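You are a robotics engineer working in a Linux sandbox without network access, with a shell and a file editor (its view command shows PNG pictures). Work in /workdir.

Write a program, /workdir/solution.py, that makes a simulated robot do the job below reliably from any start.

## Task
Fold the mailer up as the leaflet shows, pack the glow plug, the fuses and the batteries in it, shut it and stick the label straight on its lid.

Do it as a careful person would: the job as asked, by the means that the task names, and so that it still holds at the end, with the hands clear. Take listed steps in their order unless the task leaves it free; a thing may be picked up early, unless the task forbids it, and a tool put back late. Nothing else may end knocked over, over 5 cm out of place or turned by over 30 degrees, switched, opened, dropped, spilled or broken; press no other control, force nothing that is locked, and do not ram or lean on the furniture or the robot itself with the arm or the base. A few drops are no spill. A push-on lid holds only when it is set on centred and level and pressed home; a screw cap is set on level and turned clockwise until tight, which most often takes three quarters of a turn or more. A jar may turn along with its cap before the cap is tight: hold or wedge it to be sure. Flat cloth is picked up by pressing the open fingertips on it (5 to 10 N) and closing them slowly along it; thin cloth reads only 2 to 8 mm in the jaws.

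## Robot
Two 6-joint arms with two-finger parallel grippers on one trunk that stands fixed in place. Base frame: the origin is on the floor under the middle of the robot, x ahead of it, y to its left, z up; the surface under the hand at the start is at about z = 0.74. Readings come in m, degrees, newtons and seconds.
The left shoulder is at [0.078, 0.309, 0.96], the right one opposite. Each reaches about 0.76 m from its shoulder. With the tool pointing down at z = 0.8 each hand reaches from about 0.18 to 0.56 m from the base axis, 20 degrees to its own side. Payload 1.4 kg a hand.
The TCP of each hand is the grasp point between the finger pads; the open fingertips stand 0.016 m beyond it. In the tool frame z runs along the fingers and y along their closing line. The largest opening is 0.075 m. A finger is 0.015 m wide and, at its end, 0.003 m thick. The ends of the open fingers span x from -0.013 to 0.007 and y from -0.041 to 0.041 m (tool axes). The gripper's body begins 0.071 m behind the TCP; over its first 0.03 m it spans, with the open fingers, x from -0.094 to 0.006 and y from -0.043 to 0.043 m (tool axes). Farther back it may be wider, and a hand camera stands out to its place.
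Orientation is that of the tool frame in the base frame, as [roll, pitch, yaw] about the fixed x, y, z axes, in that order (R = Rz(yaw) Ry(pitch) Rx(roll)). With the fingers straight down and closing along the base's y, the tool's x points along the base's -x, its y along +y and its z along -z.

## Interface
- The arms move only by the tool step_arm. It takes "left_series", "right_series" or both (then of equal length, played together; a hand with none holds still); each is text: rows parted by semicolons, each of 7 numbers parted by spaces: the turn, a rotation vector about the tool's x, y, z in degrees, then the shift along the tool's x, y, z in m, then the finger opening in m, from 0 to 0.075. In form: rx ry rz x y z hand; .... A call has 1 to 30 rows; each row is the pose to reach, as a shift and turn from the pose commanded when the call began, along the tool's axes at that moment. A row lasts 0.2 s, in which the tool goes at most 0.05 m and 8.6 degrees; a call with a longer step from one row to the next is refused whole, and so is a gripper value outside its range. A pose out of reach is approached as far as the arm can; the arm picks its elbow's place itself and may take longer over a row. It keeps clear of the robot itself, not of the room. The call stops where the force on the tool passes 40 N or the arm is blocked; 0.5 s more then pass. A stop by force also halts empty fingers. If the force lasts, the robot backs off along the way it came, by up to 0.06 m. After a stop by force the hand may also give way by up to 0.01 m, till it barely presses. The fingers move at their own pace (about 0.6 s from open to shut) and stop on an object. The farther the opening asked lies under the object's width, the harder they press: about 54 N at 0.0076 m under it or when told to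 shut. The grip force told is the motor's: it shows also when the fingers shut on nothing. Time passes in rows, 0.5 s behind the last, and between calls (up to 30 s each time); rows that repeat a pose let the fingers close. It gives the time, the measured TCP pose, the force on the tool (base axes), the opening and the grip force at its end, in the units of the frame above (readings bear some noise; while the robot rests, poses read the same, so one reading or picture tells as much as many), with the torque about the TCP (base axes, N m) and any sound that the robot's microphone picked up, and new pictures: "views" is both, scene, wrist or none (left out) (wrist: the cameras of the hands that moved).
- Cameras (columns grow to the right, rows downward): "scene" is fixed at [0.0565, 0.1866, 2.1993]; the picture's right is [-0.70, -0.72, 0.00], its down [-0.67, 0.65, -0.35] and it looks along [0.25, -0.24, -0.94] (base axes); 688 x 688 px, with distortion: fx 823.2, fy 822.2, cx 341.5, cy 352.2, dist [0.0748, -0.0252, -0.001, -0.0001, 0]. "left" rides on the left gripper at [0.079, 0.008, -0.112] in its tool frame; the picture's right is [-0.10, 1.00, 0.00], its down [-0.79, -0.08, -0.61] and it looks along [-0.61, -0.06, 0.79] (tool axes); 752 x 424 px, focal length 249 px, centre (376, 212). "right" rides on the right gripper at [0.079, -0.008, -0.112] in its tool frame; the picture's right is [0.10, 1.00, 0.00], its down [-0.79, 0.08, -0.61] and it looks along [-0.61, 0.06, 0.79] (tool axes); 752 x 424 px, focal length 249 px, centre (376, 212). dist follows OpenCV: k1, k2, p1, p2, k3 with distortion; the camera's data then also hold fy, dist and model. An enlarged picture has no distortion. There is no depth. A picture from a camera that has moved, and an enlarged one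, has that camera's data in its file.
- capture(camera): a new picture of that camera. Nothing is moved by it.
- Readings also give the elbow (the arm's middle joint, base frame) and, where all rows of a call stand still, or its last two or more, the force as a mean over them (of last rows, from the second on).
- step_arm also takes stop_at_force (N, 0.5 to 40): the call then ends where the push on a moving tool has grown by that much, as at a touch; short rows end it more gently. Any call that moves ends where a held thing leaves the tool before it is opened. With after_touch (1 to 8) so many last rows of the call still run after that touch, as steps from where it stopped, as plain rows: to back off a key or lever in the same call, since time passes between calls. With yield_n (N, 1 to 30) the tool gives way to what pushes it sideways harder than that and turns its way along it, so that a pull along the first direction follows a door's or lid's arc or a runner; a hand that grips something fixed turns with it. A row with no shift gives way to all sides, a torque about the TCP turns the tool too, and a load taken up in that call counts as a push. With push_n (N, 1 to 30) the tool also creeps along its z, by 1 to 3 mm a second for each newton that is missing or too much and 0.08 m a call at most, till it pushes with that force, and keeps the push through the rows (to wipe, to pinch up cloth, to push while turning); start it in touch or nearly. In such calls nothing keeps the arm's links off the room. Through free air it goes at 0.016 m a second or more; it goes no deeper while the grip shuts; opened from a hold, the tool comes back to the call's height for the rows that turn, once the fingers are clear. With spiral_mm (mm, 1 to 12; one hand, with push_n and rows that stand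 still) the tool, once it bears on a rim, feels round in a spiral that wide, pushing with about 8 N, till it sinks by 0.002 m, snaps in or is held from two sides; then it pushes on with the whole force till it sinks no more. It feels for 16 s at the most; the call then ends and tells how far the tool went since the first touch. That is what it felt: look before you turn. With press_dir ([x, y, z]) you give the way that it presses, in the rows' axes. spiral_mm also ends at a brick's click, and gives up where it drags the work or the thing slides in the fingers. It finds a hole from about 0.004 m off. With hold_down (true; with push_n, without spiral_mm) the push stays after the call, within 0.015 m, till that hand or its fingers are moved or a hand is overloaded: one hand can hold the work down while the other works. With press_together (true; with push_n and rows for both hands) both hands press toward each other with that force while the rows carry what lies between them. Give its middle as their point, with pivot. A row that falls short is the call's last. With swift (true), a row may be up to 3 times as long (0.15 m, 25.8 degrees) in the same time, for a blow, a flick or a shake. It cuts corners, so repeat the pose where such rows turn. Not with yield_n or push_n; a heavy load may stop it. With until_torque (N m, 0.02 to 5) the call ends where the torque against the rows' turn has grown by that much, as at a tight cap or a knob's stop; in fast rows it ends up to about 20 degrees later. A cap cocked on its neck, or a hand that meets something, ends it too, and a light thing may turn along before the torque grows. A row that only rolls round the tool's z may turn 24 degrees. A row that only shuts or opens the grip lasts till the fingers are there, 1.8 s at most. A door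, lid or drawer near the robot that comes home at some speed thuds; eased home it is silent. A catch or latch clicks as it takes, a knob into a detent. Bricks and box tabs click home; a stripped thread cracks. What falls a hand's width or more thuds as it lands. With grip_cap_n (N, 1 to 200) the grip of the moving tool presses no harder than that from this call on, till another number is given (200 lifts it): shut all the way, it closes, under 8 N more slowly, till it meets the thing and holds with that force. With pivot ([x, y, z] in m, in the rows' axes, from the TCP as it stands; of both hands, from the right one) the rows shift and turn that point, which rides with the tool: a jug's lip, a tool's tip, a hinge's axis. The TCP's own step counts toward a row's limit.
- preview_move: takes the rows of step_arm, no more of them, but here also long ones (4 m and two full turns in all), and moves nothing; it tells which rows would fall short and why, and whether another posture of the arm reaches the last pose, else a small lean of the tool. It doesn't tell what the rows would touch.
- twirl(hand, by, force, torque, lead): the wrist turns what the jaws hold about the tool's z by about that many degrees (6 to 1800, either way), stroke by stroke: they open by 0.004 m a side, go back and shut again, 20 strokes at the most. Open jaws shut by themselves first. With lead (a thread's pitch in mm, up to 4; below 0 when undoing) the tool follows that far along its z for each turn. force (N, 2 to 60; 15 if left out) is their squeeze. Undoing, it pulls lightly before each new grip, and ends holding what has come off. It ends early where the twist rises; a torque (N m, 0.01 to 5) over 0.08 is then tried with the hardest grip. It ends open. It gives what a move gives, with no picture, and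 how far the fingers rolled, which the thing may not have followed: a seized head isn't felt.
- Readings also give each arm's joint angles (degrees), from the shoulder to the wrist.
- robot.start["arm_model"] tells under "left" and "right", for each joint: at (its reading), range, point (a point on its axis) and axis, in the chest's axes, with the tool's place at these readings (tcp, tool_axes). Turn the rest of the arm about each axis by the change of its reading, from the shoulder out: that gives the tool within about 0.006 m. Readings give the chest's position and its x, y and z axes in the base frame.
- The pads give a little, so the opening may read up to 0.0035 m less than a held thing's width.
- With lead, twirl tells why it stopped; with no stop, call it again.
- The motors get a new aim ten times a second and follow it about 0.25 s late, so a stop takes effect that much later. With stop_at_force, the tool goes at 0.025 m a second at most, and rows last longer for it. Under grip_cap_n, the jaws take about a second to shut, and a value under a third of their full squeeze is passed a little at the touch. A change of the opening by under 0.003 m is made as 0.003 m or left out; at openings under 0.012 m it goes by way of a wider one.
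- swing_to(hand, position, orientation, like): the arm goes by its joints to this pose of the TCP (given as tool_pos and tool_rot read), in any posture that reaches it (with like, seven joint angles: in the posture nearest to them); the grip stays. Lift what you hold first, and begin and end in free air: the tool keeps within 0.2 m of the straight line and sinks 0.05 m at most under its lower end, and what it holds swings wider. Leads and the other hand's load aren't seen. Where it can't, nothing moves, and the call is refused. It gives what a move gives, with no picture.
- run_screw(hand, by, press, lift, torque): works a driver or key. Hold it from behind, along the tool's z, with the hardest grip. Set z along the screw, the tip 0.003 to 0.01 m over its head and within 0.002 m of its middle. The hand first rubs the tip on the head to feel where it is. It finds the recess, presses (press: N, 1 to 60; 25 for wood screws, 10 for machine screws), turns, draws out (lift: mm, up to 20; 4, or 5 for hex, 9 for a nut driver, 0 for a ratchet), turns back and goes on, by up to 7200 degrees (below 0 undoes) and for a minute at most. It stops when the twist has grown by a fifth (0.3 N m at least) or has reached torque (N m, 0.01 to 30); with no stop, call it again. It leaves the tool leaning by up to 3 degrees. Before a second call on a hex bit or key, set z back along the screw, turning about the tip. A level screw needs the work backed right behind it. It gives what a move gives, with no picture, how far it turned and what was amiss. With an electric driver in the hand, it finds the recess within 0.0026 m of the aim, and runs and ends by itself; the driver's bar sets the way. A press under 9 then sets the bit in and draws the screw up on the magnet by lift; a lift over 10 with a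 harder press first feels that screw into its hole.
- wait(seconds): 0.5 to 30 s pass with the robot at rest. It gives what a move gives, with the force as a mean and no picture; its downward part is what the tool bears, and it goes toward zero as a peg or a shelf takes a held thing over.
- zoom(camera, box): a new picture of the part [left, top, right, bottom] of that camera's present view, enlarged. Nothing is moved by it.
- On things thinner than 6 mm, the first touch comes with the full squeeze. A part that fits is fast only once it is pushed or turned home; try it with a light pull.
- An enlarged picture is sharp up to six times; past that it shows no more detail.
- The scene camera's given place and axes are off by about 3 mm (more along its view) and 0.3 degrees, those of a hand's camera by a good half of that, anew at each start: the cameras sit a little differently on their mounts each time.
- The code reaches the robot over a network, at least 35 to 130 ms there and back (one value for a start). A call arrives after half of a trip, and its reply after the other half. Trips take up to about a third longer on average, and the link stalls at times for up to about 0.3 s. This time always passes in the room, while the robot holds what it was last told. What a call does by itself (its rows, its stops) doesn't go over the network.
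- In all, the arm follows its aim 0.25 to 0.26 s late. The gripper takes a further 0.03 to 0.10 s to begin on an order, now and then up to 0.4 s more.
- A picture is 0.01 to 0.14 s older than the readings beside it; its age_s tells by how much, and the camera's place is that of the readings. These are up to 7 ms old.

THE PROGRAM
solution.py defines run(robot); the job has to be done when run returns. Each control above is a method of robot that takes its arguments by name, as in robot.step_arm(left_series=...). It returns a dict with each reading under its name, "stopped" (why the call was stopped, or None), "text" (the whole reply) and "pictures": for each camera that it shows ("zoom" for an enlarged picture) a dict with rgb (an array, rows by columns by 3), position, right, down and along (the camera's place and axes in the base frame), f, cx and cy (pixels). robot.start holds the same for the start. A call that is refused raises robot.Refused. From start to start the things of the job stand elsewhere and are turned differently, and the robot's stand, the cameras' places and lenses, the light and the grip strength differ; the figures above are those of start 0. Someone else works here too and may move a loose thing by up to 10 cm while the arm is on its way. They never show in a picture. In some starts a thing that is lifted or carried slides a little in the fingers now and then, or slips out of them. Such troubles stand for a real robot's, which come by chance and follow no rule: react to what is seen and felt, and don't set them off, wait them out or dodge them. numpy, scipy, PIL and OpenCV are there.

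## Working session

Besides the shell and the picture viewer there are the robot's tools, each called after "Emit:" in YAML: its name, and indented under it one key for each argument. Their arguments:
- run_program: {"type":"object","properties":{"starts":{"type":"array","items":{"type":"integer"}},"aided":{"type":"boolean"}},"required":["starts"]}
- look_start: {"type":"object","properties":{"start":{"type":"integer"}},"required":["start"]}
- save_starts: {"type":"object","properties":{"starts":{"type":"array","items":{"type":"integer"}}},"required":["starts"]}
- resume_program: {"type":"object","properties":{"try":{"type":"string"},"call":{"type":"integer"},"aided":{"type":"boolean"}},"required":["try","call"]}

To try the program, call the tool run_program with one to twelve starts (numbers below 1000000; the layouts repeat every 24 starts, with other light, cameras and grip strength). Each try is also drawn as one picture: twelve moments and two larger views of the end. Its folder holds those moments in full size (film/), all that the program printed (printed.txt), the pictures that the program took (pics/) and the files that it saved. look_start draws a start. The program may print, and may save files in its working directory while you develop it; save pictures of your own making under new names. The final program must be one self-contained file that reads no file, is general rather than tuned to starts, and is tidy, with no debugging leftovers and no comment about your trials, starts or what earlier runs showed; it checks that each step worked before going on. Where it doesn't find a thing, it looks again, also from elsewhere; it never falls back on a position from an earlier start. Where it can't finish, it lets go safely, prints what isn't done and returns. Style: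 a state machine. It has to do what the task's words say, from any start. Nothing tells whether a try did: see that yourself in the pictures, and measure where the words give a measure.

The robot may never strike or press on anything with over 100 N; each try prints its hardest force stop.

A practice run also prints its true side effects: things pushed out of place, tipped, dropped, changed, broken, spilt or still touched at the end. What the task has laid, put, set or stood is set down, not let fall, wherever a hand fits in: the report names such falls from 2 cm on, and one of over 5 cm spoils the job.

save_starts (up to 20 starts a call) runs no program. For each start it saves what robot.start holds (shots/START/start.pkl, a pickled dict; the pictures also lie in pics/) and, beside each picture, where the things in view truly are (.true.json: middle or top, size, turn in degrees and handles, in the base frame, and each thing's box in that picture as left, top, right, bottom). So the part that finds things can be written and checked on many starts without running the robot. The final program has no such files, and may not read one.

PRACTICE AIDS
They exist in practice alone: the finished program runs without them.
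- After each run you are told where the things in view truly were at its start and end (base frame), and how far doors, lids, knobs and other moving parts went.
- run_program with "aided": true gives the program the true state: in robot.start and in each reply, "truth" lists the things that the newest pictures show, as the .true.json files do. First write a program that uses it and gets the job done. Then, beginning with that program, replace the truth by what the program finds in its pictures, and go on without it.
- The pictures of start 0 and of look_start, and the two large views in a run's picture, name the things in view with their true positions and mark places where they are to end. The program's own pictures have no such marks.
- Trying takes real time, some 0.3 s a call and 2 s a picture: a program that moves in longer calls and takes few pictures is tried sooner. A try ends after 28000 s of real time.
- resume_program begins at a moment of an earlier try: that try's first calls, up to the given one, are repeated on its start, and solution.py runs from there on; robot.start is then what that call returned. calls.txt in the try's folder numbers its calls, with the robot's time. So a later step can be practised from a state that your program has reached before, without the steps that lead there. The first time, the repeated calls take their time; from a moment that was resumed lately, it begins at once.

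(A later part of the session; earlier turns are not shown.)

```bash
cd /workdir && cat src/10_arm.py src/35_things.py
```

```text
# ---------------------------------------------------------------- arms

JOINTS = [0, 1, 3, 4, 5, 6]
TIP = pose([1, 0, 16])                                            # the fingertips, seen from the TCP
SERVO_GIVE = np.degrees(1 / np.array([80, 80, 80, 13, 13, 10.0]))   # degrees per N m
GEAR_GIVE = np.array([0.08, 0.065, 0.065, 0.2, 0.2, 0.2])         # the part that the readings miss
FRICTION = np.array([0.45, 1.1, 0.85, 0.65, 0.65, 0.65])          # how far a joint trails its command
SAG = np.array([0, -0.14, -0.03, 0, 0, 0])
NO_FORCE = np.zeros(3)
OPEN = 75


def finger_points(opening=0.0):
    """Points on the two fingers, in the hand's frame."""
    points = []
    for z in np.arange(0, -72, -1.5):
        back = np.interp(z, [-71, -51, 0], [-96, -56, -6])
        thick = np.interp(z, [-76, -26, -16, 0], [25, 8, 6, 3])
        points += [(x, s * (opening / 2 + t), z) for x in np.linspace(back, 6, 5) for t in (0, thick) for s in (1, -1)]
    return np.array(points)


def hand_parts(opening):
    """Points on each of the convex parts that the gripper is made of."""
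    fingers = [finger_points(opening)[side::2] for side in (0, 1)]
    return [BODY_POINTS * [1, 0.8, 1]] + [part for finger in fingers for part in (finger[:160], finger[150:])]


SHUT_FINGERS = finger_points()
BODY_POINTS = np.array([(x, y, z) for x in np.linspace(-95, 5, 8) for y in np.linspace(-46, 46, 7) for z in (-87, -106)])
HAND_POINTS = np.vstack([
    SHUT_FINGERS[::7], BODY_POINTS,
    [(30 * cos(a) - 45, 30 * sin(a), -z) for a in range(0, 360, 45) for z in range(120, 241, 20)],         # motor
    [(x, y, z) for x in range(0, 101, 20) for y in (-22, 0, 22) for z in (-124, -150)]])                   # camera
UPPER_POINTS = HAND_POINTS[HAND_POINTS[:, 2] < -30]
WRIST = np.array([-45, 0, -185])
WRIST_POINTS = np.array([(x, 32 * cos(a), 32 * sin(a)) for a in range(0, 360, 30) for x in (40, 56, 72, 88)])


def standing(R, x, y, z=0.0, opening=0.0):
    """The pose in which the lowest point of the fingers is at height z."""
    return pose([x, y, z - (finger_points(opening)[:20] @ R[2]).min()], R)


class Arm:
    """Kinematics of one arm, what it was last told, and where it truly is."""

    def __init__(self, name, start):
        model = start['arm_model'][name]
        chest = np.array(start['chest position']) * 1000 - UP * TABLE_Z
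        self.name = name
        self.side = 1 if name == 'left' else -1
        self.zero = np.array(model['at'])[JOINTS]
        self.low, self.high = np.array(model['range'])[JOINTS].T
        self.low[2] = max(self.low[2], 34)      # an arm that is nearly stretched does not keep its pose
        self.points = np.array(model['point'])[JOINTS] * 1000 + chest
        self.axes = np.array([unit(a) for a in np.array(model['axis'])[JOINTS]])
        self.end = pose(np.array(model['tcp']) * 1000 + chest, rigid(model['tool_axes'])) @ TIP
        self.offset = np.zeros(6)       # true joint angles less their readings
        self.trim = np.zeros(6)         # added to the command to take out what is left of the friction
        self.sense = np.zeros(6)        # the way each joint last moved
        self.force = NO_FORCE
        self.shape = HAND_POINTS        # with those of what it carries
        self.read(start)
        self.opening = min(self.width, OPEN)
        self.resign()

    def read(self, reply):
        R = Rotation.from_euler('xyz', reply[self.name + '_tool_rot'], degrees=True).as_matrix()
        self.reading = pose(np.array(reply[self.name + '_tool_pos']) * 1000 - UP * TABLE_Z, R) @ TIP
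        self.angles = self.solve(self.reading, np.array(reply[self.name + '_joint angles'])[JOINTS])[0]
        self.width = reply[self.name + '_gripper_width'] * 1000
        self.felt = np.array(reply[self.name + '_contact_force'])

    def resign(self):
        """After a stop of either arm, the robot holds the pose that it reads."""
        self.command, self.force, self.trim = self.reading, NO_FORCE, np.zeros(6)
        self.slack = 0.0        # by how much the command is in doubt, after a stop or rows that fell short
        self.aim = self.angles + self.offset

    def forward(self, q, jacobian=False):
        T, points, axes = np.eye(4), [], []
        for point, axis, angle in zip(self.points, self.axes, q - self.zero):
            points.append(apply(T, point))
            axes.append(T[:3, :3] @ axis)
            R = turn(axis * angle)
            T = T @ pose(point - R @ point, R)
        T = T @ self.end
        if not jacobian:
            return T
        return T, np.vstack([np.radians(np.cross(axes, T[:3, 3] - points).T), np.transpose(axes)])

    def solve(self, T, q, lever=3.0):
        """Joint angles for a pose, from a guess, and by how much they miss it. A degree counts as lever millimetres."""
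        def step_with(J):
            return J.T @ np.linalg.solve(J @ J.T + 0.03 * np.eye(6), error)

        weight = np.repeat([1, lever], 3)
        for _ in range(40):
            F, J = self.forward(q, True)
            error = np.r_[T[:3, 3] - F[:3, 3], turn_of(T[:3, :3] @ F[:3, :3].T)] * weight
            if np.abs(error).max() < 0.02:
                break
            step = step_with(J * weight[:, None])
            stuck = np.where(step < 0, q <= self.low, q >= self.high)
            if stuck.any():
                step = step_with(J * np.outer(weight, ~stuck))
            last, q = q, np.clip(q + step * min(1, 25 / (np.abs(step).max() + 1e-9)), self.low, self.high)
            if np.abs(q - last).max() < 0.01:
                break
        return q, np.linalg.norm(error)

    def posture(self, T):
        """Joint angles for a pose anywhere, or None if it is out of reach."""
        swing = bearing(T[:3, 3] - self.points[0])
        roll = wrap(swing + 180 - bearing(T[:3, 0]))
        q, miss = self.solve(T, np.array([-self.side * swing, 45, 75, 50, 90, -self.side * np.clip(roll, -110, 110)]))
        return q if miss < 1 and (q > self.low + 2).all() and (q < self.high - 2).all() else None

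    def body(self, T, shape=None):
        """Points on the hand in a pose, and on the motor that stands out from its wrist, away from the shoulder."""
        wrist = apply(T, WRIST)
        across = heading(bearing(wrist - self.points[0]) + 90)
        out = unit(np.cross(T[:3, 2], across))
        motor = wrist + WRIST_POINTS @ [out, across, np.cross(out, across)]
        return np.vstack([apply(T, self.shape if shape is None else shape), motor])

    def torques(self, q, force):
        return np.degrees(self.forward(q, True)[1][:3].T @ force) / 1000

    def true_pose(self, offset=None):
        offset = self.offset if offset is None else offset
        return self.forward(self.angles + offset - GEAR_GIVE * self.torques(self.angles, self.force))

    def order(self, q, force):
        """The pose to command so that the joints come to q while the fingertips push with this force."""
        self.sense = np.clip(self.sense + (q - self.aim) / 0.05, -1, 1)
        self.trim = self.trim * np.exp(-np.abs(q - self.aim).max() / 20)
        self.aim, self.force = q, force
        lead = FRICTION * self.sense + SAG + self.trim + (SERVO_GIVE + GEAR_GIVE) * self.torques(q, force)
        return self.forward(np.clip(q - self.offset + lead, self.low, self.high))


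class Path:
    """Rows of one hand: joint angles, the force to push with and the opening."""

    def __init__(self, arm):
        self.arm, self.rows = arm, []
        self.q, self.force, self.opening = arm.aim, arm.force, arm.opening

    @property
    def pose(self):
        return self.arm.forward(self.q)

    def add(self, q, force):
        self.q, self.force = q, force
        self.rows.append((q, force, self.opening))

    def to(self, T, force=NO_FORCE, step=30, rows=1, within=12):
        """In a straight line. At the end of its reach the hand leans rather than fall short."""
        A, before = self.pose, self.force
        distance, angle = gap(A, T)
        n = int(max(rows, np.ceil(distance / step), np.ceil(angle / 7)))
        for t in np.arange(1, n + 1) / n:
            q, miss = self.arm.solve(blend(A, T, t), self.q, 0.8)
            if miss > within:
                raise OutOfReach(self.arm)
            self.add(q, before + (force - before) * t)
        return self

    def by(self, v, **options):
        return self.to(shifted(self.pose, v), **options)

    def swing(self, T):
        """By the joints, through free air."""
        start, goal = self.q, self.arm.posture(T)
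        if goal is None:
            raise OutOfReach(self.arm)
        distance, angle = gap(self.pose, T)
        n = int(max(1, np.ceil(distance / 38), np.ceil(angle / 7), np.ceil(np.abs(goal - start).max() / 9)))
        for t in np.arange(1, n + 1) / n:
            self.add(start + (goal - start) * t, NO_FORCE)
        return self

    def grip(self, opening):
        self.opening = min(opening, OPEN)
        return self

    def dwell(self, rows=1):
        for _ in range(rows):
            self.add(self.q, self.force)
        return self


class Rig:
    """The robot: plays paths and takes pictures."""

    def __init__(self, robot):
        self.robot = robot
        self.arms = {name: Arm(name, robot.start) for name in HANDS}
        self.clicks = 0     # those heard and not yet accounted for
        self.resting = True

    def take(self, reply):
        for arm in self.arms.values():
            if arm.name + '_tool_pos' in reply:
                arm.read(reply)
        self.clicks += str(reply.get('heard')).count('click')
        return reply

    def play(self, *paths, loaded=False, **options):
        """Plays the paths together. Raises Trouble if the robot stops on the way or, when loaded, loses its load."""
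        n, self.resting = max(len(p.rows) for p in paths), False
        arms = [p.dwell(n - len(p.rows)).arm for p in paths]
        rows = [[(p.arm.order(*p.rows[i][:2]), p.rows[i][2]) for p in paths] for i in range(n)]
        while rows:
            rows = self.short_steps(arms, rows)
            series = {arm.name + '_series': '; '.join(self.row_text(arm, *row[k]) for row in rows[:30])
                      for k, arm in enumerate(arms)}
            reply = self.take(self.robot.step_arm(**series, **options))
            ends = [self.reached(arm, reply) for arm in arms]
            stopped, played = reply['stopped'], min(len(rows), *[row for row, _ in ends])
            for arm, (T, opening), (_, short) in zip(arms, rows[played - 1], ends):
                arm.command = blend(T, arm.reading, short / max(short, gap(T, arm.reading)[0], 1))
                arm.opening, arm.slack = opening, arm.slack + short
            if stopped and 'left the tool' in stopped and not loaded:
                played = min(int(re.search(r'\d+', stopped).group()), len(rows) - 1)
                for arm in arms:
                    arm.command, arm.slack = arm.reading, arm.slack + 1
            elif stopped:
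                for arm in self.arms.values():
                    arm.resign()
                    arm.slack = 1.0
                raise Trouble(stopped)
            rows = rows[played:]
            if rows and played < 30 and max(arm.slack for arm in arms) > 25:
                raise Trouble('a hand cannot follow its way')

    @staticmethod
    def reached(arm, reply):
        """The row at which a call has ended if an arm fell short there, and by how much it did."""
        for key, note in reply.items():
            if 'out of reach' in key and not any(name in key for name in HANDS if name != arm.name):
                short = re.search(r'short by ([\d.]+) m', note)
                return int(re.search(r'\d+', note).group()), 1 + 1000 * float(short.group(1)) if short else 10
        return 30, 0

    @staticmethod
    def short_steps(arms, rows):
        """The same rows, with more between those that lie too far apart."""
        steps, last = [], [arm.command for arm in arms]
        for row in rows:
            parts = max(int(max(d / 44, a / 8)) + 1 for d, a in map(gap, last, [T for T, _ in row]))
            for t in np.arange(1, parts + 1) / parts:
                steps.append([(blend(A, B, t), opening) for A, (B, opening) in zip(last, row)])
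            last = [T for T, _ in row]
        return steps

    @staticmethod
    def row_text(arm, T, opening):
        D = TIP @ inv(arm.command) @ T @ inv(TIP)
        return ' '.join('%.5f' % v for v in np.r_[turn_of(D[:3, :3]), D[:3, 3] / 1000, opening / 1000])

    def swing_to(self, arm, q):
        """Moves an arm to joint angles by the robot's own means, after which its command is known."""
        tool = arm.forward(q) @ inv(TIP)
        self.take(self.robot.swing_to(
            hand=arm.name, position=((tool[:3, 3] + UP * TABLE_Z) / 1000).tolist(),
            orientation=Rotation.from_matrix(tool[:3, :3]).as_euler('xyz', degrees=True).tolist(), like=np.insert(q, 2, 0).tolist()))
        self.resting = False
        self.rest()
        arm.resign()
        arm.command = tool @ TIP

    def settle(self, arm, T, within=1.5, tries=3):
        """Brings a free hand that is near a pose onto it."""
        for _ in range(tries):
            self.rest()
            if gap(arm.true_pose(), T)[0] <= within:
                break
            goal = arm.solve(T, arm.aim)[0]
            lag = arm.aim - (arm.angles + arm.offset)
            arm.trim = np.clip(arm.trim + 0.8 * lag, -1.5, 1.5)
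            path = Path(arm)
            path.add(goal, NO_FORCE)
            self.play(path)

    def wait(self, seconds):
        self.take(self.robot.wait(seconds=seconds))

    def rest(self):
        """Waits until the arms have come to rest."""
        for _ in range(4):
            if not self.resting:
                before = np.array([arm.angles for arm in self.arms.values()])
                self.wait(0.5)
                self.resting = abs(before - [arm.angles for arm in self.arms.values()]).max() < 1.2

    def picture(self, camera):
        self.rest()
        return Picture(self.take(self.robot.capture(camera=camera))['pictures'][camera], camera, self.arms.get(camera))



# ---------------------------------------------------------------- the cartons and the label

def patches(mask):
    return cv2.findContours(mask, cv2.RETR_EXTERNAL, cv2.CHAIN_APPROX_NONE)[0]


class Thing:
    """A block of known size and colour that lies level. T is the pose of its middle, or None while it is not found."""

    def __init__(self, name, size, height, tint=None):
        self.name, self.size, self.height, self.tint = name, np.array(size, float), height, tint
        self.corners = np.array([(x, y, z) for x in (-1, 1) for y in (-1, 1) for z in (-1, 1)]) * self.size / 2
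        self.T = None
        self.overlooked = 0     # how often in a row a close look has failed to show it

    def mask(self, picture):
        """The pixels that have its colour, and the white print among them."""
        table = (picture.light > 4.2) & (picture.warmth < picture.card_warmth)
        tint = picture.log[..., ::2] - picture.log[..., 1:2]
        tint = tint - np.median(tint[table], 0)
        share = tint @ unit(self.tint)
        share = share * (share > 0.9 * np.linalg.norm(tint, axis=2)) / np.linalg.norm(self.tint)
        core = cv2.morphologyEx((share > 0.45).astype(np.uint8), cv2.MORPH_OPEN, np.ones((2, 2), np.uint8))
        near = cv2.dilate(core, cv2.getStructuringElement(cv2.MORPH_ELLIPSE, (23, 23))) > 0
        bright = picture.light > np.median(picture.light[table]) + 0.28
        return (core > 0) | near & (bright | (share > 0.3) & (picture.light > np.median(picture.light[table]) - 0.1))

    def plausible(self, picture, C, T):
        return True

    def distance(self, X, T=None):
        """How far points lie from it, or would if it had this pose."""
        return np.linalg.norm(np.maximum(abs(apply(inv(self.T if T is None else T), X)) - self.size / 2, 0), axis=-1)

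    def outline(self, picture, C, T):
        U = picture.pixels(apply(T, self.corners), C)
        return U[cv2.convexHull(U.astype(np.float32), returnPoints=False).ravel()]

    def blobs(self, picture, C, convex):
        """For each patch of about the right size: its place, its rim and the pixels to a millimetre there."""
        mask = cv2.morphologyEx(self.mask(picture).astype(np.uint8), cv2.MORPH_CLOSE, np.ones((7, 7), np.uint8))
        for rim in patches(mask) if convex else ():
            cv2.fillConvexPoly(mask, cv2.convexHull(rim), 1)
        for rim in patches(mask):
            ray = C[:3, :3] @ np.r_[(rim[:, 0].mean(0) - picture.centre) / picture.focal, 1]
            depth = (self.height - C[2, 3]) / min(ray[2], -1e-3)
            if len(rim) > 20 and 0 < depth < 2500:
                T = pose(C[:3, 3] + depth * ray)
                if 0.3 < cv2.contourArea(rim) / cv2.contourArea(self.outline(picture, C, T).astype(np.float32)) < 2.5:
                    yield T[:3, 3], rim[:, 0].astype(float), picture.focal[0] / depth

    def sight(self, picture, C, convex=False):
        """Its pose in a picture taken from the camera pose C, or None."""
        found = []
        for place, rim, scale in self.blobs(picture, C, convex):
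            tolerance = 1 + scale

            def placed(x):
                return pose(place + x[:3], turn(UP * x[3]))

            def misses(x):
                return (outside(self.outline(picture, C, placed(x)), rim) + 0.5) / tolerance

            for yaw in range(0, 360, 60):
                x = np.array([0, 0, 0, yaw], float)
                for width in (8, 8, 4, 4, 2, 2, 1, 1, 1):
                    J, r = slope(misses, x), misses(x)
                    weighted = J.T / (1 + (r / width) ** 2) ** 2
                    x -= np.linalg.solve(weighted @ J + np.diag([0.01, 0.01, 0.3, 0.01]), weighted @ r + [0, 0, 0.3 * x[2], 0])
                T = placed(x)
                outline = self.outline(picture, C, T)
                marks = np.vstack([np.linspace(a, b, 2 + int(np.linalg.norm(b - a)))
                                   for a, b in zip(outline, np.roll(outline, -1, 0))])
                share = (cKDTree(rim).query(marks)[0] < tolerance + 0.5).mean()
                if share > 0.7 and abs(x[2]) < 0.06 * abs(C[2, 3] - self.height) + 5 and self.plausible(picture, C, T):
                    found.append((share, T))
        return max(found, key=lambda entry: entry[0])[1] if found else None


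class Label(Thing):
    """The label. On its feeder, its y points from its free end into the feeder."""

    def __init__(self, height=75, on_feeder=True):
        super().__init__('label', (62, 84, 0.2), height)
        self.on_feeder = on_feeder

    def distance(self, X, T=None):
        """How far points lie from the feeder, with the label on it."""
        return np.linalg.norm(np.maximum(abs(apply(inv(self.T), X) - [0, 30, -37]) - [61, 72, 38], 0), axis=-1)

    def mask(self, picture):
        return picture.light > np.percentile(picture.light, 99.8) - 0.3

    def plausible(self, picture, C, T):
        """It lies as it did; or the dark feeder lies round its far end, and the lighter table beyond its free end."""
        if not self.on_feeder:
            return True
        if self.T is not None and gap(self.T, T)[0] < 35:
            return gap(self.T, T)[1] < 90
        spots = np.array([(x, y, 0) for x in (-42, -20, 0, 20, 42) for y in (10, 30, 55, 80) if y > 50 or abs(x) > 40])
        far, near = (picture.sample(picture.light, picture.pixels(apply(T, spots * way), C)) for way in (1, -1))
        dark, warmth = np.percentile(far, 75), picture.sample(picture.warmth, picture.pixels(apply(T, spots), C))
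        return np.median(warmth) < picture.card_warmth and dark < np.percentile(picture.light, 99.8) - 0.9 and dark < np.percentile(near, 90) - 0.2


class Carton(Thing):
    """One of the goods. It is set down at x in the mailer: along the front wall, or behind that and across."""

    def __init__(self, name, size, tint, x, in_front):
        super().__init__(name, size, size[2] / 2, tint)
        self.x, self.in_front, self.packed = x, in_front, False
        self.leans = (12, 25, 0) if in_front else (40, 30, 22)

    def sight(self, picture, C, convex=False):
        """Print on a shaded face leaves bays in its patch; these are filled if it does not fit with them."""
        T = super().sight(picture, C, convex)
        return super().sight(picture, C, True) if T is None else T

    def rim(self):
        """Points round it, where it lies."""
        corners = apply(self.T, self.corners[[0, 2, 6, 4, 0]] * [1, 1, 0])
        return np.vstack([np.linspace(a, b, 8) for a, b in zip(corners, corners[1:])])

    def shows_inside(self, picture, C):
        """Tells whether a camera above the mailer, with this pose in the mailer's frame, sees it between the walls."""
        solid = cv2.morphologyEx(self.mask(picture).astype(np.uint8), cv2.MORPH_OPEN, np.ones((3, 3), np.uint8))
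        rays = np.c_[(np.argwhere(solid)[:, ::-1] - picture.centre) / picture.focal, np.ones(solid.sum())] @ C[:3, :3].T
        depth = (2 * self.height - C[2, 3]) / np.minimum(rays[:, 2], -1e-3)
        inside = outside(OUTLINE['base'], C[:3, 3] + depth[:, None] * rays) < -4
        return ((depth[inside] / picture.focal[0]) ** 2).sum() > 0.16 * self.size[0] * self.size[1]

    def berths(self):
        """The hand's poses in which it can be set down, leaning away from the lid."""
        if self.in_front:
            return [pose([self.x, y, 0], attitude(180, (180, 12), (-90, roll))) for y, roll in ((-5, 13), (1, 18), (7, 23))]
        return [pose([self.x, y, 0], attitude(-90, (-90, lean))) for y, lean in ((16, 41), (12, 40), (8, 38))]


def goods():
    return [Carton('glow plug', (100, 22, 19), (-0.72, -0.47), 0, True),
            Carton('fuses', (60, 40, 16), (1.08, -0.04), -28, False),
            Carton('batteries', (50, 36, 16), (-0.5, 0.58), 29, False)]
```

```bash
cd /workdir && grep -n -A14 "def aside" solution.py; awk 'length>140{print FILENAME": "FNR": "$0}' src/*.py | grep -v "LOG(\|REP("
```

```text
1064:    def aside(self, angle):
1065-        """The level direction in which the fingers come off the card."""
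1066-        along, across = self.directions(angle)
1067-        upright_crease = self.panel.endswith(('ear', 'wing'))
1068-        return heading(bearing(-across)) if upright_crease else AWAY[self.panel]
1069-
1070-    def force(self, angle):
1071-        along, across = self.directions(angle)
1072-        return across * self.push * self.load(angle) + along * (self.outward - np.interp(angle, self.easing, [self.inward, 0]))
1073-
1074-    def left_at(self, angle):
1075-        """The angle that the crease keeps after it was bent to this one."""
1076-        return max(self.start, KEPT * angle - np.interp(angle, [20, 130], [8, 0]))
1077-
1078-    def outcome(self, angle):
src/35_things.py: 105:         return np.median(warmth) < picture.card_warmth and dark < np.percentile(picture.light, 99.8) - 0.9 and dark < np.percentile(near, 90) - 0.2
src/38_moves.py: 231:     return {SIDES[sign] + part: angle for part, angle in ((' outer', 90), (' top', 88), (' inner', 92), (' front ear', 90), (' back ear', 90))}
src/38_moves.py: 314:         self.keys = [(sign, T) for T in poses + [shifted(self.beside, bend.aside(bend.start) * bend.opening(bend.start) / 2), raised(self.above, 85)]]
src/40_skills.py: 128:         self.go(*[(arm, pose([300, arm.side * (305 + max(arm.side * y)), 190], attitude(165 * arm.side, (150 * arm.side, 12)))) for arm in arms])
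src/40_skills.py: 242:         path = Path(arm).grip(bend.opening(bend.start)).to(self.at(above)).to(self.at(blend(above, beside, 0.75))).to(self.at(beside), down, rows=2)
src/40_skills.py: 483:         self.rig.play(self.astride(arm, sign, 'lid', low, (77, 105, 18, 42, 0, 3), (80, 95, 15, 58, 0, 4), (91, 90, 15, 58, 0, 14)).dwell(3), grip_cap_n=200)
src/40_skills.py: 539:         """Takes hands above the starts of their tracks. Tells whether the mailer still lies where it did, and the tracks as they now lie."""
src/50_plan.py: 156:                 merit = min(reach, self.margin(place, keys), hands - 25, 30) - gap(M, place)[0] / 25 - abs(style[1]) / 8 - (56 - style[2]) ** 2 / 40
```

```bash
cd /workdir && cat src/38_moves.py
```

```text
# ---------------------------------------------------------------- where fingers meet the card

CARD = 2 * HALF
WALL = 61       # the height of a double wall
LID = 60.5      # the height of the shut lid
ELASTIC = 16    # a crease bent by less than this springs back all the way
WALLS = ('front', 'back')
SIDES = {1: 'right', -1: 'left'}
KEPT = 0.55     # the share of a deep bend that stays
MIDDLE = pose([0, 40, 0])       # the flat mailer turns in the least room about this point
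LIFTED = 10     # from this angle on, fingers get under a panel's edge
UPRIGHT = 64    # an ear that stays at this angle is folded


def on_edge(panel, angles, x, R, overlap):
    """Shut fingers that bear on a panel's free edge from outside and reach past it by the overlap."""
    F, away = panel_frames(angles)[panel], AWAY[panel]
    edge = away * (OUTLINE[panel] @ away[:2]).max() + abs(np.cross(away, UP)) * x
    along, normal = F[:3, :3] @ away, F[:3, 2]
    inward = -R[:, 1] * np.sign(R[:, 1] @ away)
    face = unit(np.cross(np.cross(away, UP), inward))
    face = unit(face * -np.sign(face @ R[:, 2]) + 0.17 * inward)
    tip = apply(F, edge - UP * HALF) - overlap * (face if face @ normal > 0 else along)
    return pose(tip - 3 * inward, R)


def on_face(panel, angles, spot, R):
    """Shut fingers that bear on a panel's outer face, with their tips behind a spot on it."""
    F = panel_frames(angles)[panel]
    points = SHUT_FINGERS @ R.T @ F[:3, :3] + [*spot, 0]
    depth = points[outside(OUTLINE[panel], points) < 0, 2].max() + HALF
    return pose(apply(F, [*spot, -depth]), R)


class Bend:
    """The way of a hand that bends a crease.

    place(angles) gives the hand's pose. panel is the one that it pushes: across, and inward to its crease.
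    give tells how far other creases yield meanwhile.
    """

    def __init__(self, angles, crease, panel, place, push, inward=0.0, give=None):
        self.rest, self.crease, self.panel, self.place = dict(angles), crease, panel, place
        self.push, self.inward, self.give = push, inward, give or {}
        self.start = angles[crease]
        self.shift, self.outward, self.easing = np.zeros(3), 0.0, (45, 75)
        self.marks = (60, 100, 125)     # the angles at which the hand checks that it keeps its way

    def load(self, angle):
        return np.clip((angle - self.start) / ELASTIC, 0, 1)

    def angles(self, angle):
        given = {name: self.rest[name] + give * self.load(angle) for name, give in self.give.items()}
        return {**self.rest, **given, self.crease: angle}

    def pose(self, angle):
        return shifted(self.place(self.angles(angle)), self.shift)

    def opening(self, angle):
        return 0

    def directions(self, angle):
        """Along the pushed panel, away from its crease, and across it."""
        F = panel_frames(self.angles(angle))[self.panel]
        return F[:3, :3] @ AWAY[self.panel], F[:3, 2]

    def aside(self, angle):
        """The level direction in which the fingers come off the card."""
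        along, across = self.directions(angle)
        upright_crease = self.panel.endswith(('ear', 'wing'))
        return heading(bearing(-across)) if upright_crease else AWAY[self.panel]

    def force(self, angle):
        along, across = self.directions(angle)
        return across * self.push * self.load(angle) + along * (self.outward - np.interp(angle, self.easing, [self.inward, 0]))

    def left_at(self, angle):
        """The angle that the crease keeps after it was bent to this one."""
        return max(self.start, KEPT * angle - np.interp(angle, [20, 130], [8, 0]))

    def outcome(self, angle):
        """The angles that all creases concerned keep."""
        given = {name: self.rest[name] + max(0, give - ELASTIC) for name, give in self.give.items()}
        return {**given, self.crease: self.left_at(angle)}


def room_under(panel, angles, R):
    """How far fingers can reach past a panel's edge before they meet the table."""
    return max(0, on_edge(panel, angles, 0, R, 0)[2, 3] - standing(R, 0, 0)[2, 3])


def edge_bend(angles, crease, panel, x, R, overlap, push, inward, give=None):
    """A bend by a free edge, with as much of the overlap as there is room for."""
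    overlap = min(overlap, room_under(panel, angles, R) / -R[2, 2])
    return Bend(angles, crease, panel, lambda bent: on_edge(panel, bent, x, R, overlap), push, inward, give)


class Prise(Bend):
    """Lifts a flat panel with one hand: one finger bears on the card behind the crease, and the other grips the edge."""

    def __init__(self, angles, panel, x, camera):
        super().__init__(angles, panel, panel, None, 0)
        away = AWAY[panel]
        edge = away * (OUTLINE[panel] @ away[:2]).max() + [x, 0, HALF]
        self.first, self.width = pose(edge + away * (5 - OPEN / 2), attitude(camera, (bearing(away), 2.2))), OPEN

    def pose(self, angle):
        away = AWAY[self.panel]
        pivot = self.first[:3, 3] - away * (self.width / 2 + 1.5) + UP * HALF
        R = turn(np.cross(away, UP) * (angle - self.start) / 1.1)
        return pose(pivot - R @ pivot, R) @ self.first

    def opening(self, angle):
        return OPEN


class Lift(Bend):
    """Lifts a flat side: the pad of an open finger bears on its edge from outside, and rises."""

    def __init__(self, angles, side):
        super().__init__(angles, side + ' outer', side + ' inner', None, 2.5, 9.5, {side + ' top': 30, side + ' inner': 16})
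        self.easing, self.sign = (2, 25), AWAY[self.panel][0]
        T = self.pose(self.start)
        self.shift = UP * (standing(T[:3, :3], 0, 0, 0, self.opening(self.start)) - T)[2, 3]      # it starts on the table

    def pose(self, angle):
        T = on_edge(self.panel, self.angles(angle), 0, leaning(off_the_lid(self.rest), 7, self.sign), 0)
        return shifted(T, self.shift - T[:3, 1] * np.sign(T[0, 1]) * self.sign * (3 + self.opening(angle) / 2))

    def opening(self, angle):
        return 44


def leaning(forward, outward, sign):
    """With the lid away from the robot: a hand that leans back from the lid, and out to the side of that sign."""
    return attitude(-90, (-90, forward), (90 - 90 * sign, outward))


def off_the_lid(angles):
    """How far a hand over a side has to lean back to keep clear of the lid."""
    return np.interp(angles['back'], [58, 90], [0, 27])


def ear_bend(angles, ear):
    sign = AWAY[ear][0]

    def place(bent):
        angle = bent[ear]
        if 'front' in ear:
            R = leaning(np.interp(angle, [0, 150], [5, 25]), np.interp(angle, [0, 150], [20, 10]), sign)
            return on_face(ear, bent, (sign * 122, -84), R)
        R = leaning(np.interp(angle, [15, 85, 150], [0, 38, 45]), np.interp(angle, [70, 150], [45, 12]), sign)
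        return on_face(ear, bent, (sign * 119, 80), R)

    return Bend(angles, ear, ear, place, 1.8, 0.8)


def wing_bend(angles, wing):
    """The fingers lie across the wing's edge at first, and press with their tips in the end. The lid gives way to both."""
    sign, stages = AWAY[wing][0], [0, 30, 60, 90, 125, 155]

    def place(bent):
        angle = bent[wing]
        bent['lid'] += np.interp(angle, [80, 110, 150], [4, 0, -13]) * min(1, (angle - angles[wing]) / ELASTIC)
        R = leaning(np.interp(angle, stages, [6, 30, 46, 46, 46, 48]), np.interp(angle, stages, [50, 44, 28, 28, 45, 50]), sign)
        return on_face(wing, bent, (sign * np.interp(angle, [60, 110], [109, 118]), 173), R)

    bend = Bend(angles, wing, wing, place, 1.4, 0.8)
    bend.marks = (45, 75, 100, 125)
    return bend


def on_base(sign):
    return standing(leaning(32, 12, sign), sign * 35, -2, CARD)


def over_wall(sign):
    """Fingertips on the base, from a hand that reaches over a double wall."""
    return standing(leaning(27, 15, sign), sign * 28, -6, CARD)


def on_wall(sign):
    return standing(leaning(28, 35, sign), sign * 89, -12, WALL)


def on_front(angles, camera, x, lean):
    """Fingers astride the front wall."""
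    R = attitude(camera, (camera, lean), (-90, np.clip(90 - angles['front'], 0, 24)))
    return pose(apply(panel_frames(angles)['front'], [x * cos(camera), -88, 0]), R)


def on_corner(angles, sign, lean, opening, panel):
    """Fingers astride the flap's crease, with the front one on the flap or the back one on the lid."""
    R = attitude(90 - 90 * sign, (90 - 90 * sign, 27), (-90, lean))
    way = 1 if panel == 'flap' else -1
    spot = apply(panel_frames(angles)[panel], (sign * -18, 227.3 + 30 * way, -HALF))
    return pose(spot + R[:, 1] * np.sign(R[1, 1]) * way * opening / 2 - R[:, 2] * 3, R)


def on_flap(angles, sign):
    """Fingers that take the flap by its faces."""
    R = attitude(90 - 90 * sign, (90 - 90 * sign, 20), (-90, angles['back'] + angles['lid'] + angles['flap'] - 90))
    return pose(apply(panel_frames(angles)['flap'], (sign * 25, 236, 0)), R)


def between(stages, step=12):
    """Rows of numbers that lead from each stage to the next, without the first."""
    stages = np.array(stages, float)
    return [a + t * (b - a) for a, b in zip(stages, stages[1:])
            for t in np.linspace(0, 1, int(abs(b - a).max() / step) + 2)[1:]]


def ear_spots(angles, sign, reach=35):
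    """Spots on the slanting top edges of the front and the back ear at one side, this far from their creases."""
    frames, side = panel_frames(angles), SIDES[sign]
    x, y = sign * (90 + reach), np.interp(reach, [28, 52.5], [111, 97])
    return np.array([apply(frames[side + ' front ear'], (x, -y, 0)), apply(frames[side + ' back ear'], (x, y, 0))])


def on_ears(angles, sign, reach=35):
    """Open fingers that lie across these spots: their pose and opening."""
    front, back = ear_spots(angles, sign, reach)
    R = attitude(90 + 90 * sign, (90 - 90 * sign, 50))
    return pose((front + back) / 2 + R @ [14, 0, 8], R), back[1] - front[1] - 9


def double_wall(sign):
    """The angles of a side that is rolled in."""
    return {SIDES[sign] + part: angle for part, angle in ((' outer', 90), (' top', 88), (' inner', 92), (' front ear', 90), (' back ear', 90))}


class Roll(Bend):
    """Raises a side wall and rolls its inner wall down: first with one finger, then between the two.

    Its angle is the outer wall's up to 90, and goes on with the turn of the inner wall.
    """

    def __init__(self, angles, side):
        super().__init__(angles, side + ' outer', side + ' inner', None, 1.7, 1.0)
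        self.top, self.sign = side + ' top', AWAY[self.panel][0]
        turned = angles[self.top] + angles[self.panel]
        self.begun = 105 + turned if turned > 65 else 0      # the angle to which an earlier roll has left it

    def angles(self, angle):
        turned = max(self.rest[self.top] + self.rest[self.panel] + 15 * self.load(angle), angle - 90)
        top = min(turned * 0.72, 105)
        return {**self.rest, self.crease: min(angle, 90), self.top: top, self.panel: turned - top}

    def grasp(self, angle):
        """The hand's pose and opening."""
        if angle < self.begun:
            T, opening = self.grasp(self.begun)
            frames = [panel_frames(self.angles(stage))[self.crease] for stage in (angle, self.begun)]
            return frames[0] @ inv(frames[1]) @ T, opening
        lean = np.interp(angle, [90, 180, 240], [30, 13, -7])
        R = leaning(31, lean, self.sign)
        outward = R[:, 1] * np.sign(R[0, 1]) * self.sign
        upper = on_edge(self.panel, self.angles(angle), 0, R, np.interp(angle, [220, 250], [36, 10]))
        upper = shifted(upper, -outward * np.interp(angle, [150, 225], [0, 3]))
        wall = 93.2 + HALF + np.interp(angle, [135, 190, 245], [30, 16, 4])
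        opening = 72 if angle < 135 else np.clip((wall - self.sign * upper[0, 3]) / cos(lean), 14, 72)
        return shifted(upper, outward * opening / 2), opening

    def pose(self, angle):
        return self.grasp(angle)[0]

    def opening(self, angle):
        return self.grasp(angle)[1]

    def force(self, angle):
        along, across = self.directions(angle)
        wall = -AWAY[self.panel] * np.interp(angle, [200, 270], [0, 2])
        push = np.interp(angle, [60, 120, 160, 220, 240], [self.push, 3, 5.5, 5.5, 1]) * self.load(angle)
        return across * push + along * np.interp(angle, [45, 90, 220, 240], [-1, 0, 0, 2]) + wall

    def outcome(self, angle):
        return double_wall(self.sign)


def has_handle(angles):
    """Whether the mailer can be taken by its front wall."""
    return angles['front'] > 45 > angles['lid']


def flat_spots(angles):
    """Where fingertips can bear on the mailer to drag it."""
    if angles['lid'] > 45:
        return [(0, 0, LID)]
    spots = [('base', 0, 0), ('base', 0, -35), ('lid', 0, 168), ('lid', 0, 205), ('flap', 0, 248), ('back', 0, 85)]
    for sign, side in SIDES.items():
        spots += [(panel, sign * x, y) for panel, x, y in (
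            ('base', 60, 0), (side + ' inner', 188, 0), (side + ' outer', 122, 0), ('front', 45, -84),
            (side + ' front ear', 112, -84), (side + ' back ear', 112, 84), (side + ' wing', 100, 180))]
    frames = panel_frames(angles)
    return [(x, y, CARD) for panel, x, y in spots if apply(frames[panel], (x, y, 0))[2] < 9]


# ---------------------------------------------------------------- the order of the folds

class Move:
    """A bend up to a goal, by the right hand (sign 1) or the left one (-1), and where the other hand holds the mailer.

    keys are poses that the hands pass, each with its hand's sign.
    """

    def __init__(self, sign, bend, goal, held=None, holding='press'):
        self.sign, self.bend, self.goal, self.held, self.holding = sign, bend, goal, held, holding
        self.name = 'bending the %s to %d degrees' % (bend.crease, goal)
        poses = [bend.pose(angle) for angle in np.linspace(bend.start, goal, 4)]
        self.beside = shifted(poses[0], bend.aside(bend.start) * (9 if isinstance(bend, Lift) else 12))
        self.above = shifted(self.beside, -poses[0][:3, 2] * 55)
        self.keys = [(sign, T) for T in poses + [shifted(self.beside, bend.aside(bend.start) * bend.opening(bend.start) / 2), raised(self.above, 85)]]
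        self.keys += [] if held is None else [(-sign, held), (-sign, raised(held, 85))]


def raised(T, height):
    return shifted(T, UP * max(0, height - T[2, 3]))


def wall_move(angles, side, enough):
    """The next move that stands the back wall up, and the front wall to this angle, with the lid to the left (side 1) or the right (-1)."""
    x, camera = -35 * side, 90 + 90 * side
    if any(angles[name] > 40 for name in PANELS if name.endswith('ear')):
        return None
    if angles['back'] < 30 and angles['flap'] < LIFTED:
        return Move(-side, Prise(angles, 'flap', x, camera), 42)
    if angles['front'] < LIFTED:
        return Move(-side, Prise(angles, 'front', x, camera), 42)
    if angles['back'] < 60 and angles['front'] < 45:
        bend = edge_bend(angles, 'back', 'flap', 1.5 * x, attitude(camera, (90, 35)), 22, 1.3, 0.7, {'lid': 12, 'flap': 4})
        return Move(-side, bend, 131, standing(attitude(camera, (-90, 50)), 0, -35, CARD))
    if angles['front'] < enough:
        lean, y = (35, 35) if angles['back'] < 30 else (10, 13)
        bend = edge_bend(angles, 'front', 'front', x, attitude(camera, (-90, 45)), 16, 5.5, 2)
        bend.marks = (60, 85, 97, 108, 118, 128)
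        return Move(side, bend, 139, standing(attitude(camera, (90, lean)), x, y, CARD))
    return None


def rolled(angles, sign):
    """Whether a side is a double wall. Only then does its outer wall stay upright."""
    outer, top, inner = (angles[SIDES[sign] + part] for part in (' outer', ' top', ' inner'))
    return outer > 80 and top + inner > 90


def holding_down(angles, sign):
    return over_wall(sign) if rolled(angles, sign) else on_base(sign)


def ear_move(angles):
    """The next move that folds an ear in, with the lid away from the robot."""
    for sign, side in SIDES.items():
        for ear in (side + ' back ear', side + ' front ear'):
            if angles[ear] < UPRIGHT and angles[side + ' outer'] < 25:
                return Move(sign, ear_bend(angles, ear), 150, holding_down(angles, -sign))
    return None


def side_move(angles):
    """The next move that lifts both sides off the table, raises one and rolls it into a double wall."""
    rooms = {sign: room_under(side + ' inner', angles, leaning(0, 0, sign)) for sign, side in SIDES.items() if not rolled(angles, sign)}
    for sign in sorted(rooms, key=lambda sign: rooms[sign] >= 4):
        side, room, held = SIDES[sign], rooms[sign], holding_down(angles, -sign)
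        outer, top, inner = (side + part for part in (' outer', ' top', ' inner'))
        if room < 4:
            return Move(sign, Lift(angles, side), 17, held)
        if room < 68 and angles[outer] < 45:
            R = leaning(off_the_lid(angles), 25, sign)
            return Move(sign, edge_bend(angles, outer, inner, 0, R, min(room - 2, 14), 1.7, 2, {top: 12, inner: 16}), 70, held)
        if rolled(angles, -sign):
            return Move(sign, Roll(angles, side), 250, on_front(angles, 90 + 90 * sign, 40, 42), 'pinch')
        return Move(sign, Roll(angles, side), 250, on_ears(angles, -sign)[0], 'clamp')
    return None


def wing_move(angles, enough):
    """The next move that folds a wing of the lid to this angle, while the other hand pinches the front wall."""
    for sign, side in SIDES.items():
        if angles[side + ' wing'] < enough:
            return Move(sign, wing_bend(angles, side + ' wing'), 168, on_front(angles, 90 + 90 * sign, 40, 25), 'pinch')
    return None


def rehearse(angles, next_move):
    """All moves that follow from these angles, and the angles in the end."""
    moves = []
    while move := next_move(angles):
        moves.append(move)
        angles = {**angles, **move.bend.outcome(move.goal)}
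    return moves, angles
```

```bash
cd /workdir && sed -n 1,300p src/40_skills.py | grep -v "^ *LOG(\|^ *REP("
```

```text
# ---------------------------------------------------------------- skills

HOLD = 22           # the force with which a hand holds the mailer down
DRAG = 10           # that with which a fingertip bears on what it drags
CLAMPED = 81        # at this angle of the front and the back wall, their ears still clear a side that is not yet raised
FLAP_STOP = 116     # at this angle the flap meets the folded wings


def shelf_distance(X):
    """How near points come to the shelf that the robot's arms stand on."""
    return np.max([X[:, 0] - 155, abs(X[:, 1]) - 425, X[:, 2] - 170], 0).min()


def apart(X, Y):
    return cKDTree(X).query(Y)[0].min()


def longest(tracks):
    """Of hands, each with a track, the first with the longest one."""
    arm, track = max(tracks, key=lambda entry: len(entry[1]))
    if len(track) < 2:
        raise Trouble('the mailer is out of reach')
    return arm, track


class Worker:
    """The movements that the job is made of. Poses are given in the mailer's frame."""

    def __init__(self, robot):
        self.rig = Rig(robot)
        self.left, self.right = self.rig.arms['left'], self.rig.arms['right']
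        self.hand = {1: self.right, -1: self.left}
        self.mailer = Tracker(self.rig)
        self.angles = self.mailer.angles
        self.cartons, self.label = goods(), Label()
        self.things = self.cartons + [self.label]
        self.tabs = Counter()               # by a side's sign: how many of its two tabs have clicked home
        self.front_enough = 70              # the angle that the front wall has to keep
        self.wings_enough = 86              # from this angle on, a wing is expected to slip inside its wall
        self.near, self.far = 348, 625      # from where to where ahead of the robot the table is known to be free

    def at(self, T):
        return self.mailer.M @ T

    def way(self, v):
        return self.mailer.M[:3, :3] @ v

    def where(self, arm):
        return inv(self.mailer.M) @ arm.true_pose()

    @staticmethod
    def up(arm, height):
        """The path on which a hand eases off and rises to a height."""
        path = Path(arm).by(NO_FORCE, rows=1 + int(np.linalg.norm(arm.force) > 8))
        rise = height - path.pose[2, 3]
        return path.by(UP * rise, within=np.inf) if rise > 3 else path

    def room(self, X, but=None):
        """How near points come to the robot's own shelf or the things on the table."""
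        things = [thing.distance(X).min() for thing in self.things if thing.T is not None and thing is not but]
        return min([shelf_distance(X)] + things)

    def clearance(self, arm, poses, shape=None, but=None):
        """How near a hand in these poses comes to the mailer or to anything else."""
        X = np.vstack([arm.body(T, shape) for T in poses])
        return min(self.room(X, but), card_distance(self.angles, apply(inv(self.mailer.M), X)))

    def other(self, arm):
        return self.left if arm is self.right else self.right

    def nearest_first(self):
        return (self.left, self.right) if self.mailer.M[1, 3] > 0 else (self.right, self.left)

    def route(self, arm, T, height=80, alone=True):
        """A path that rises to a height and goes on to a pose of the base frame, by a detour where it must."""
        other = self.other(arm).body(self.other(arm).true_pose())

        def room(poses):
            hands = [apart(arm.body(step), other) - 14 for step in poses if alone]
            return min([self.clearance(arm, poses)] + hands)

        start = self.up(arm, height).pose
        enough = min(22, room([start, T]) - 3)
        detours = [(0, 0, 0), (0, 0, 70), (-70, 0, 30), (-110, 0, 90), (-40, 0, 150), (0, 90 * arm.side, 20), self.way([0, -110, 0])]
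        hub = pose([330, 260 * arm.side, 150], blend(start, T, 0.5)[:3, :3])
        ways = [(start, shifted(start, a), *via, shifted(T, b), T) for a in detours for b in detours for via in ([], [hub])]
        paths = []
        for way in sorted(ways, key=lambda way: sum(gap(*leg)[0] for leg in zip(way, way[1:]))):
            path = self.up(arm, height).grip(0)
            first = len(path.rows) - 1
            if all(max(gap(start, step)) <= 1 or arm.posture(step) is not None for step in way):
                for step in way:
                    if max(gap(path.pose, step)) > 1.5:
                        path.swing(step)
                paths.append((room([arm.forward(row[0]) for row in path.rows[first:]]), path))
                if paths[-1][0] >= enough:
                    break
        if not paths:
            raise OutOfReach(arm)
        return max(paths, key=lambda entry: entry[0])[1]

    def go(self, *goals, height=80, **options):
        """Takes hands to poses of the base frame. One waits for the other as long as it takes to keep them apart."""
        paths = [self.route(arm, T, height, len(goals) == 1) for arm, T in goals]
        if len(paths) == 2:
            tracks = [[path.arm.body(path.arm.forward(row[0])) for row in path.rows] for path in paths]

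            def merit(delay):
                n = max(map(len, tracks)) + abs(delay)
                rows = [np.clip(np.arange(n) - max(0, way * delay), 0, len(track) - 1) for track, way in zip(tracks, (1, -1))]
                return min(45, *[apart(tracks[0][i], tracks[1][j]) for i, j in zip(*rows)]) - abs(delay) / 10

            delay = max((0, 4, -4, 9, -9, len(tracks[1]), -len(tracks[0])), key=merit)
            paths[delay < 0].rows[:0] = paths[delay < 0].rows[:1] * abs(delay)
        self.rig.play(*paths, **options)
        self.rig.rest()
        for arm, T in goals:
            if arm.slack or gap(arm.true_pose(), T)[0] > 12:
                self.rig.swing_to(arm, arm.aim - arm.offset)

    def park(self, *arms, beyond=()):
        """Takes hands out to their own sides, beyond the mailer and these poses, from where their cameras overlook it."""
        y = np.clip([T[1, 3] for T in (self.mailer.M, *beyond)], -130, 160)
        self.go(*[(arm, pose([300, arm.side * (305 + max(arm.side * y)), 190], attitude(165 * arm.side, (150 * arm.side, 12)))) for arm in arms])

    def look(self):
        """Checks the mailer's place and creases with the hands' cameras."""
        if not self.mailer.observe(*map(self.rig.picture, HANDS)):
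            raise Trouble('the mailer is not to be seen')

    def review(self, *creases):
        """Looks at the whole mailer from both sides, with an open mind about these creases."""
        self.park(self.left, self.right)
        self.mailer.expect({name: self.angles[name] for name in creases}, UNSURE)
        self.look()

    def approach(self, height, *goals, **options):
        """Takes hands to this height above their places and looks; again if the mailer has been moved."""
        for _ in range(3):
            before = self.mailer.M
            self.go(*[(arm, self.at(raised(T, height))) for arm, T in goals], height=max(height, 80), **options)
            self.look()
            if max(gap(before, self.mailer.M)) < 15:
                return
        raise Trouble('the mailer does not lie still')

    def hold(self, arm, T, force, against=NO_FORCE):
        """A hand comes down on the card and presses."""
        def bear(path, load):
            self.rig.play(path.to(T, load, rows=2))
            if abs(arm.true_pose()[2, 3] - T[2, 3]) > 14:
                raise Trouble('the %s hand does not rest on the card' % arm.name)

        T, against = self.at(T), self.way(against)
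        bear(Path(arm).grip(0).to(shifted(T, UP * 12), rows=3).dwell().to(T, -UP * 2, rows=2).dwell(), (against - UP * force) / 2)
        excess = np.clip(arm.felt[2] - force / 2, -4, 10)
        bear(Path(arm), against - UP * (force - excess))

    def pinch(self, arm, T, depth=45, force=30):
        """Takes a panel between the fingers."""
        self.rig.play(Path(arm).grip(30).to(self.at(shifted(T, -T[:3, 2] * depth)), rows=2).to(self.at(T), step=15))
        self.rig.settle(arm, self.at(T), 2.5)
        self.rig.play(Path(arm).grip(0).dwell(3), grip_cap_n=force)
        if arm.width < 1:
            raise Trouble('the fingers missed the card')

    def unpinch(self, arm):
        path = Path(arm).to(arm.true_pose(), rows=2).grip(30).dwell(3)
        self.rig.play(path.by(-path.pose[:3, 2] * 60), grip_cap_n=200)

    def clamp(self, arm, sign):
        """Takes hold of the front and the back wall by the ears at one side, and draws them nearly upright."""
        bias = 1
        for _ in range(6):
            walls = np.array([self.angles[name] for name in WALLS])
            reach = next((r for r in range(35, 45) if on_ears(self.angles, sign, r)[1] < OPEN), 45)
            path = Path(arm)
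            for t in np.r_[0, 0, np.linspace(0, 1, 9)]:
                T, opening = on_ears({**self.angles, **dict(zip(WALLS, walls + t * (CLAMPED + 2 - walls)))}, sign, reach)
                above = not path.rows
                path.grip(opening).to(self.at(shifted(T, [0, bias, 10 * above])), -UP * min(18, 2 * len(path.rows)), rows=1 + 2 * above)
            self.rig.play(path.dwell())
            self.mailer.expect(dict.fromkeys(WALLS, CLAMPED), UNSURE)
            self.look()
            front, back = (self.angles[name] for name in WALLS)
            if reach < 39 and abs(front - back) < 7 and abs(front + back - 2 * CLAMPED) < 14:
                return
            bias += np.clip(0.25 * (front - back), -2.5, 2.5) * (reach < 39)
            self.rig.play(self.up(arm, 80))
            self.mailer.expect({name: min(self.angles[name], 76) for name in WALLS}, 6)
            self.look()
        raise Trouble('the front and the back wall do not come upright')

    def set_walls(self, move, goal):
        """The holding hand takes the front and the back wall from where they were last seen to this angle."""
        holder, wanted = self.hand[-move.sign], dict.fromkeys(WALLS, goal)
        if move.holding == 'pinch':
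            self.rig.play(Path(holder).by(NO_FORCE, force=self.way([0, goal - 90, -16]), rows=2))
            return
        now, then = (ear_spots(angles, -move.sign) for angles in (self.angles, {**self.angles, **wanted}))
        spans = [(back - front)[1:] for front, back in (now, then)]
        R = turn(np.array([np.clip(bearing(spans[1]) - bearing(spans[0]), -6, 6), 0, 0]))
        T = self.at(pose(then.mean(0) - R @ now.mean(0), R) @ inv(self.mailer.M) @ holder.forward(holder.aim))
        change = np.linalg.norm(spans[1]) - np.linalg.norm(spans[0])
        opening = max(holder.opening + change * (abs(change) > 1.5), 13)
        self.rig.play(Path(holder).grip(opening).to(T, holder.force, rows=3).dwell())
        self.mailer.expect(wanted, 5)

    def withdraw(self, height, *arms):
        self.rig.play(*[self.up(arm, height) for arm in arms])
        self.look()

    def touch(self, move):
        """One hand holds the mailer, and the other comes against the card where the bend begins."""
        arm, holder, bend = self.hand[move.sign], self.hand[-move.sign], move.bend
        touch, aside = bend.pose(bend.start), bend.aside(bend.start)
        above, beside = move.above, move.beside
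        if move.holding == 'pinch':
            self.park(arm)
            self.approach(90, (holder, move.held))
            self.pinch(holder, move.held)
            self.rig.play(Path(holder).to(holder.true_pose(), -UP * 16, rows=2))
            self.approach(80, (arm, above))
        elif move.holding == 'clamp':
            self.approach(90, (holder, move.held), (arm, above))
            self.clamp(holder, -move.sign)
        else:
            self.approach(80, (holder, move.held), (arm, above))
            self.hold(holder, move.held, np.clip(4.5 * bend.push, 19, HOLD), aside * min(6, 2 + bend.inward))
        self.mailer.expect({name: self.angles[name] for name in bend.outcome(bend.start)}, 5)
        self.mailer.expect({bend.crease: bend.start}, UNSURE)
        height = touch[2, 3] - standing(touch[:3, :3], 0, 0, 0, bend.opening(bend.start))[2, 3]
        down = -UP * np.interp(height, [0, 3], [3.5 if isinstance(bend, Lift) else 1, 0])
        path = Path(arm).grip(bend.opening(bend.start)).to(self.at(above)).to(self.at(blend(above, beside, 0.75))).to(self.at(beside), down, rows=2)
        self.rig.play(path.to(self.at(touch), down - self.way(aside) * bend.inward, rows=3).dwell())
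        error = self.where(arm)[:3, 3] - touch[:3, 3]
        if isinstance(bend, Lift):
            bend.shift += np.clip(error, -6, 6)
        elif np.linalg.norm(error) > 15:
            raise Trouble('the fingers did not get behind the ' + bend.panel)

    def follow(self, arm, bend, start, goal):
        path = Path(arm)
        for angle in np.linspace(start, goal, int((goal - start) / 11) + 2)[1:]:
            path.grip(bend.opening(angle)).to(self.at(bend.pose(angle)), self.way(bend.force(angle)), 10 if isinstance(bend, Lift) else 30)
        return path

    def stroke(self, arm, bend, goal):
        """Bends a crease towards the goal, harder while the fingers lag behind, and tells the angle reached."""
        angles = np.arange(bend.start, goal + 30)
        places = np.array([bend.pose(angle)[:3, 3] for angle in angles])
        marks = [bend.start] + [mark for mark in bend.marks if bend.start + 20 < mark < goal - 12] + [goal] * 4
        for start, mark in zip(marks, marks[1:]):
            self.rig.play(self.follow(arm, bend, start, mark))
            here = self.where(arm)[:3, 3]
            misses = np.linalg.norm(places - here, axis=1)
            reached = angles[misses.argmin()]
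            if misses.min() > 32 or reached > goal - 2 - bend.inward / 2:
                break
            along, across = bend.directions(reached)
            bend.push += np.clip(0.2 * (bend.pose(mark)[:3, 3] - here) @ across, -1, 2)
            if reached > 50:
                bend.outward += np.clip(0.2 * (places[misses.argmin()] - here) @ along, -1, 2.5)
        return reached

    def release(self, arm, bend, angle):
        """The fingers go back with the card until it stays, and get clear of it."""
        path, rest = Path(arm), bend.left_at(angle)
        for step in np.linspace(angle, rest, int((angle - rest) / 15) + 2)[1:]:
            path.to(self.at(shifted(bend.pose(step), bend.aside(step) * 12 * isinstance(bend, Lift))))
        self.mailer.expect(bend.outcome(angle), 6)
        self.rig.play(path.by(self.way(bend.aside(rest)) * 12).by(-path.pose[:3, 2] * 55))

    def fold(self, move):
        """Bends a crease past the angle at which it is to stay, lets it set, and looks at it."""
        arm = self.hand[move.sign]
        self.touch(move)
        reached = self.stroke(arm, move.bend, move.goal)
        if move.goal > 60:
            self.rig.wait(3)
        self.release(arm, move.bend, reached)
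        self.let_off(move)

    def let_off(self, move):
        """Both hands rise from the mailer after a move, and look at it."""
        arm, holder = self.hand[move.sign], self.hand[-move.sign]
        if move.holding == 'pinch':
            self.rig.play(self.up(arm, 90))
            self.unpinch(holder)
```

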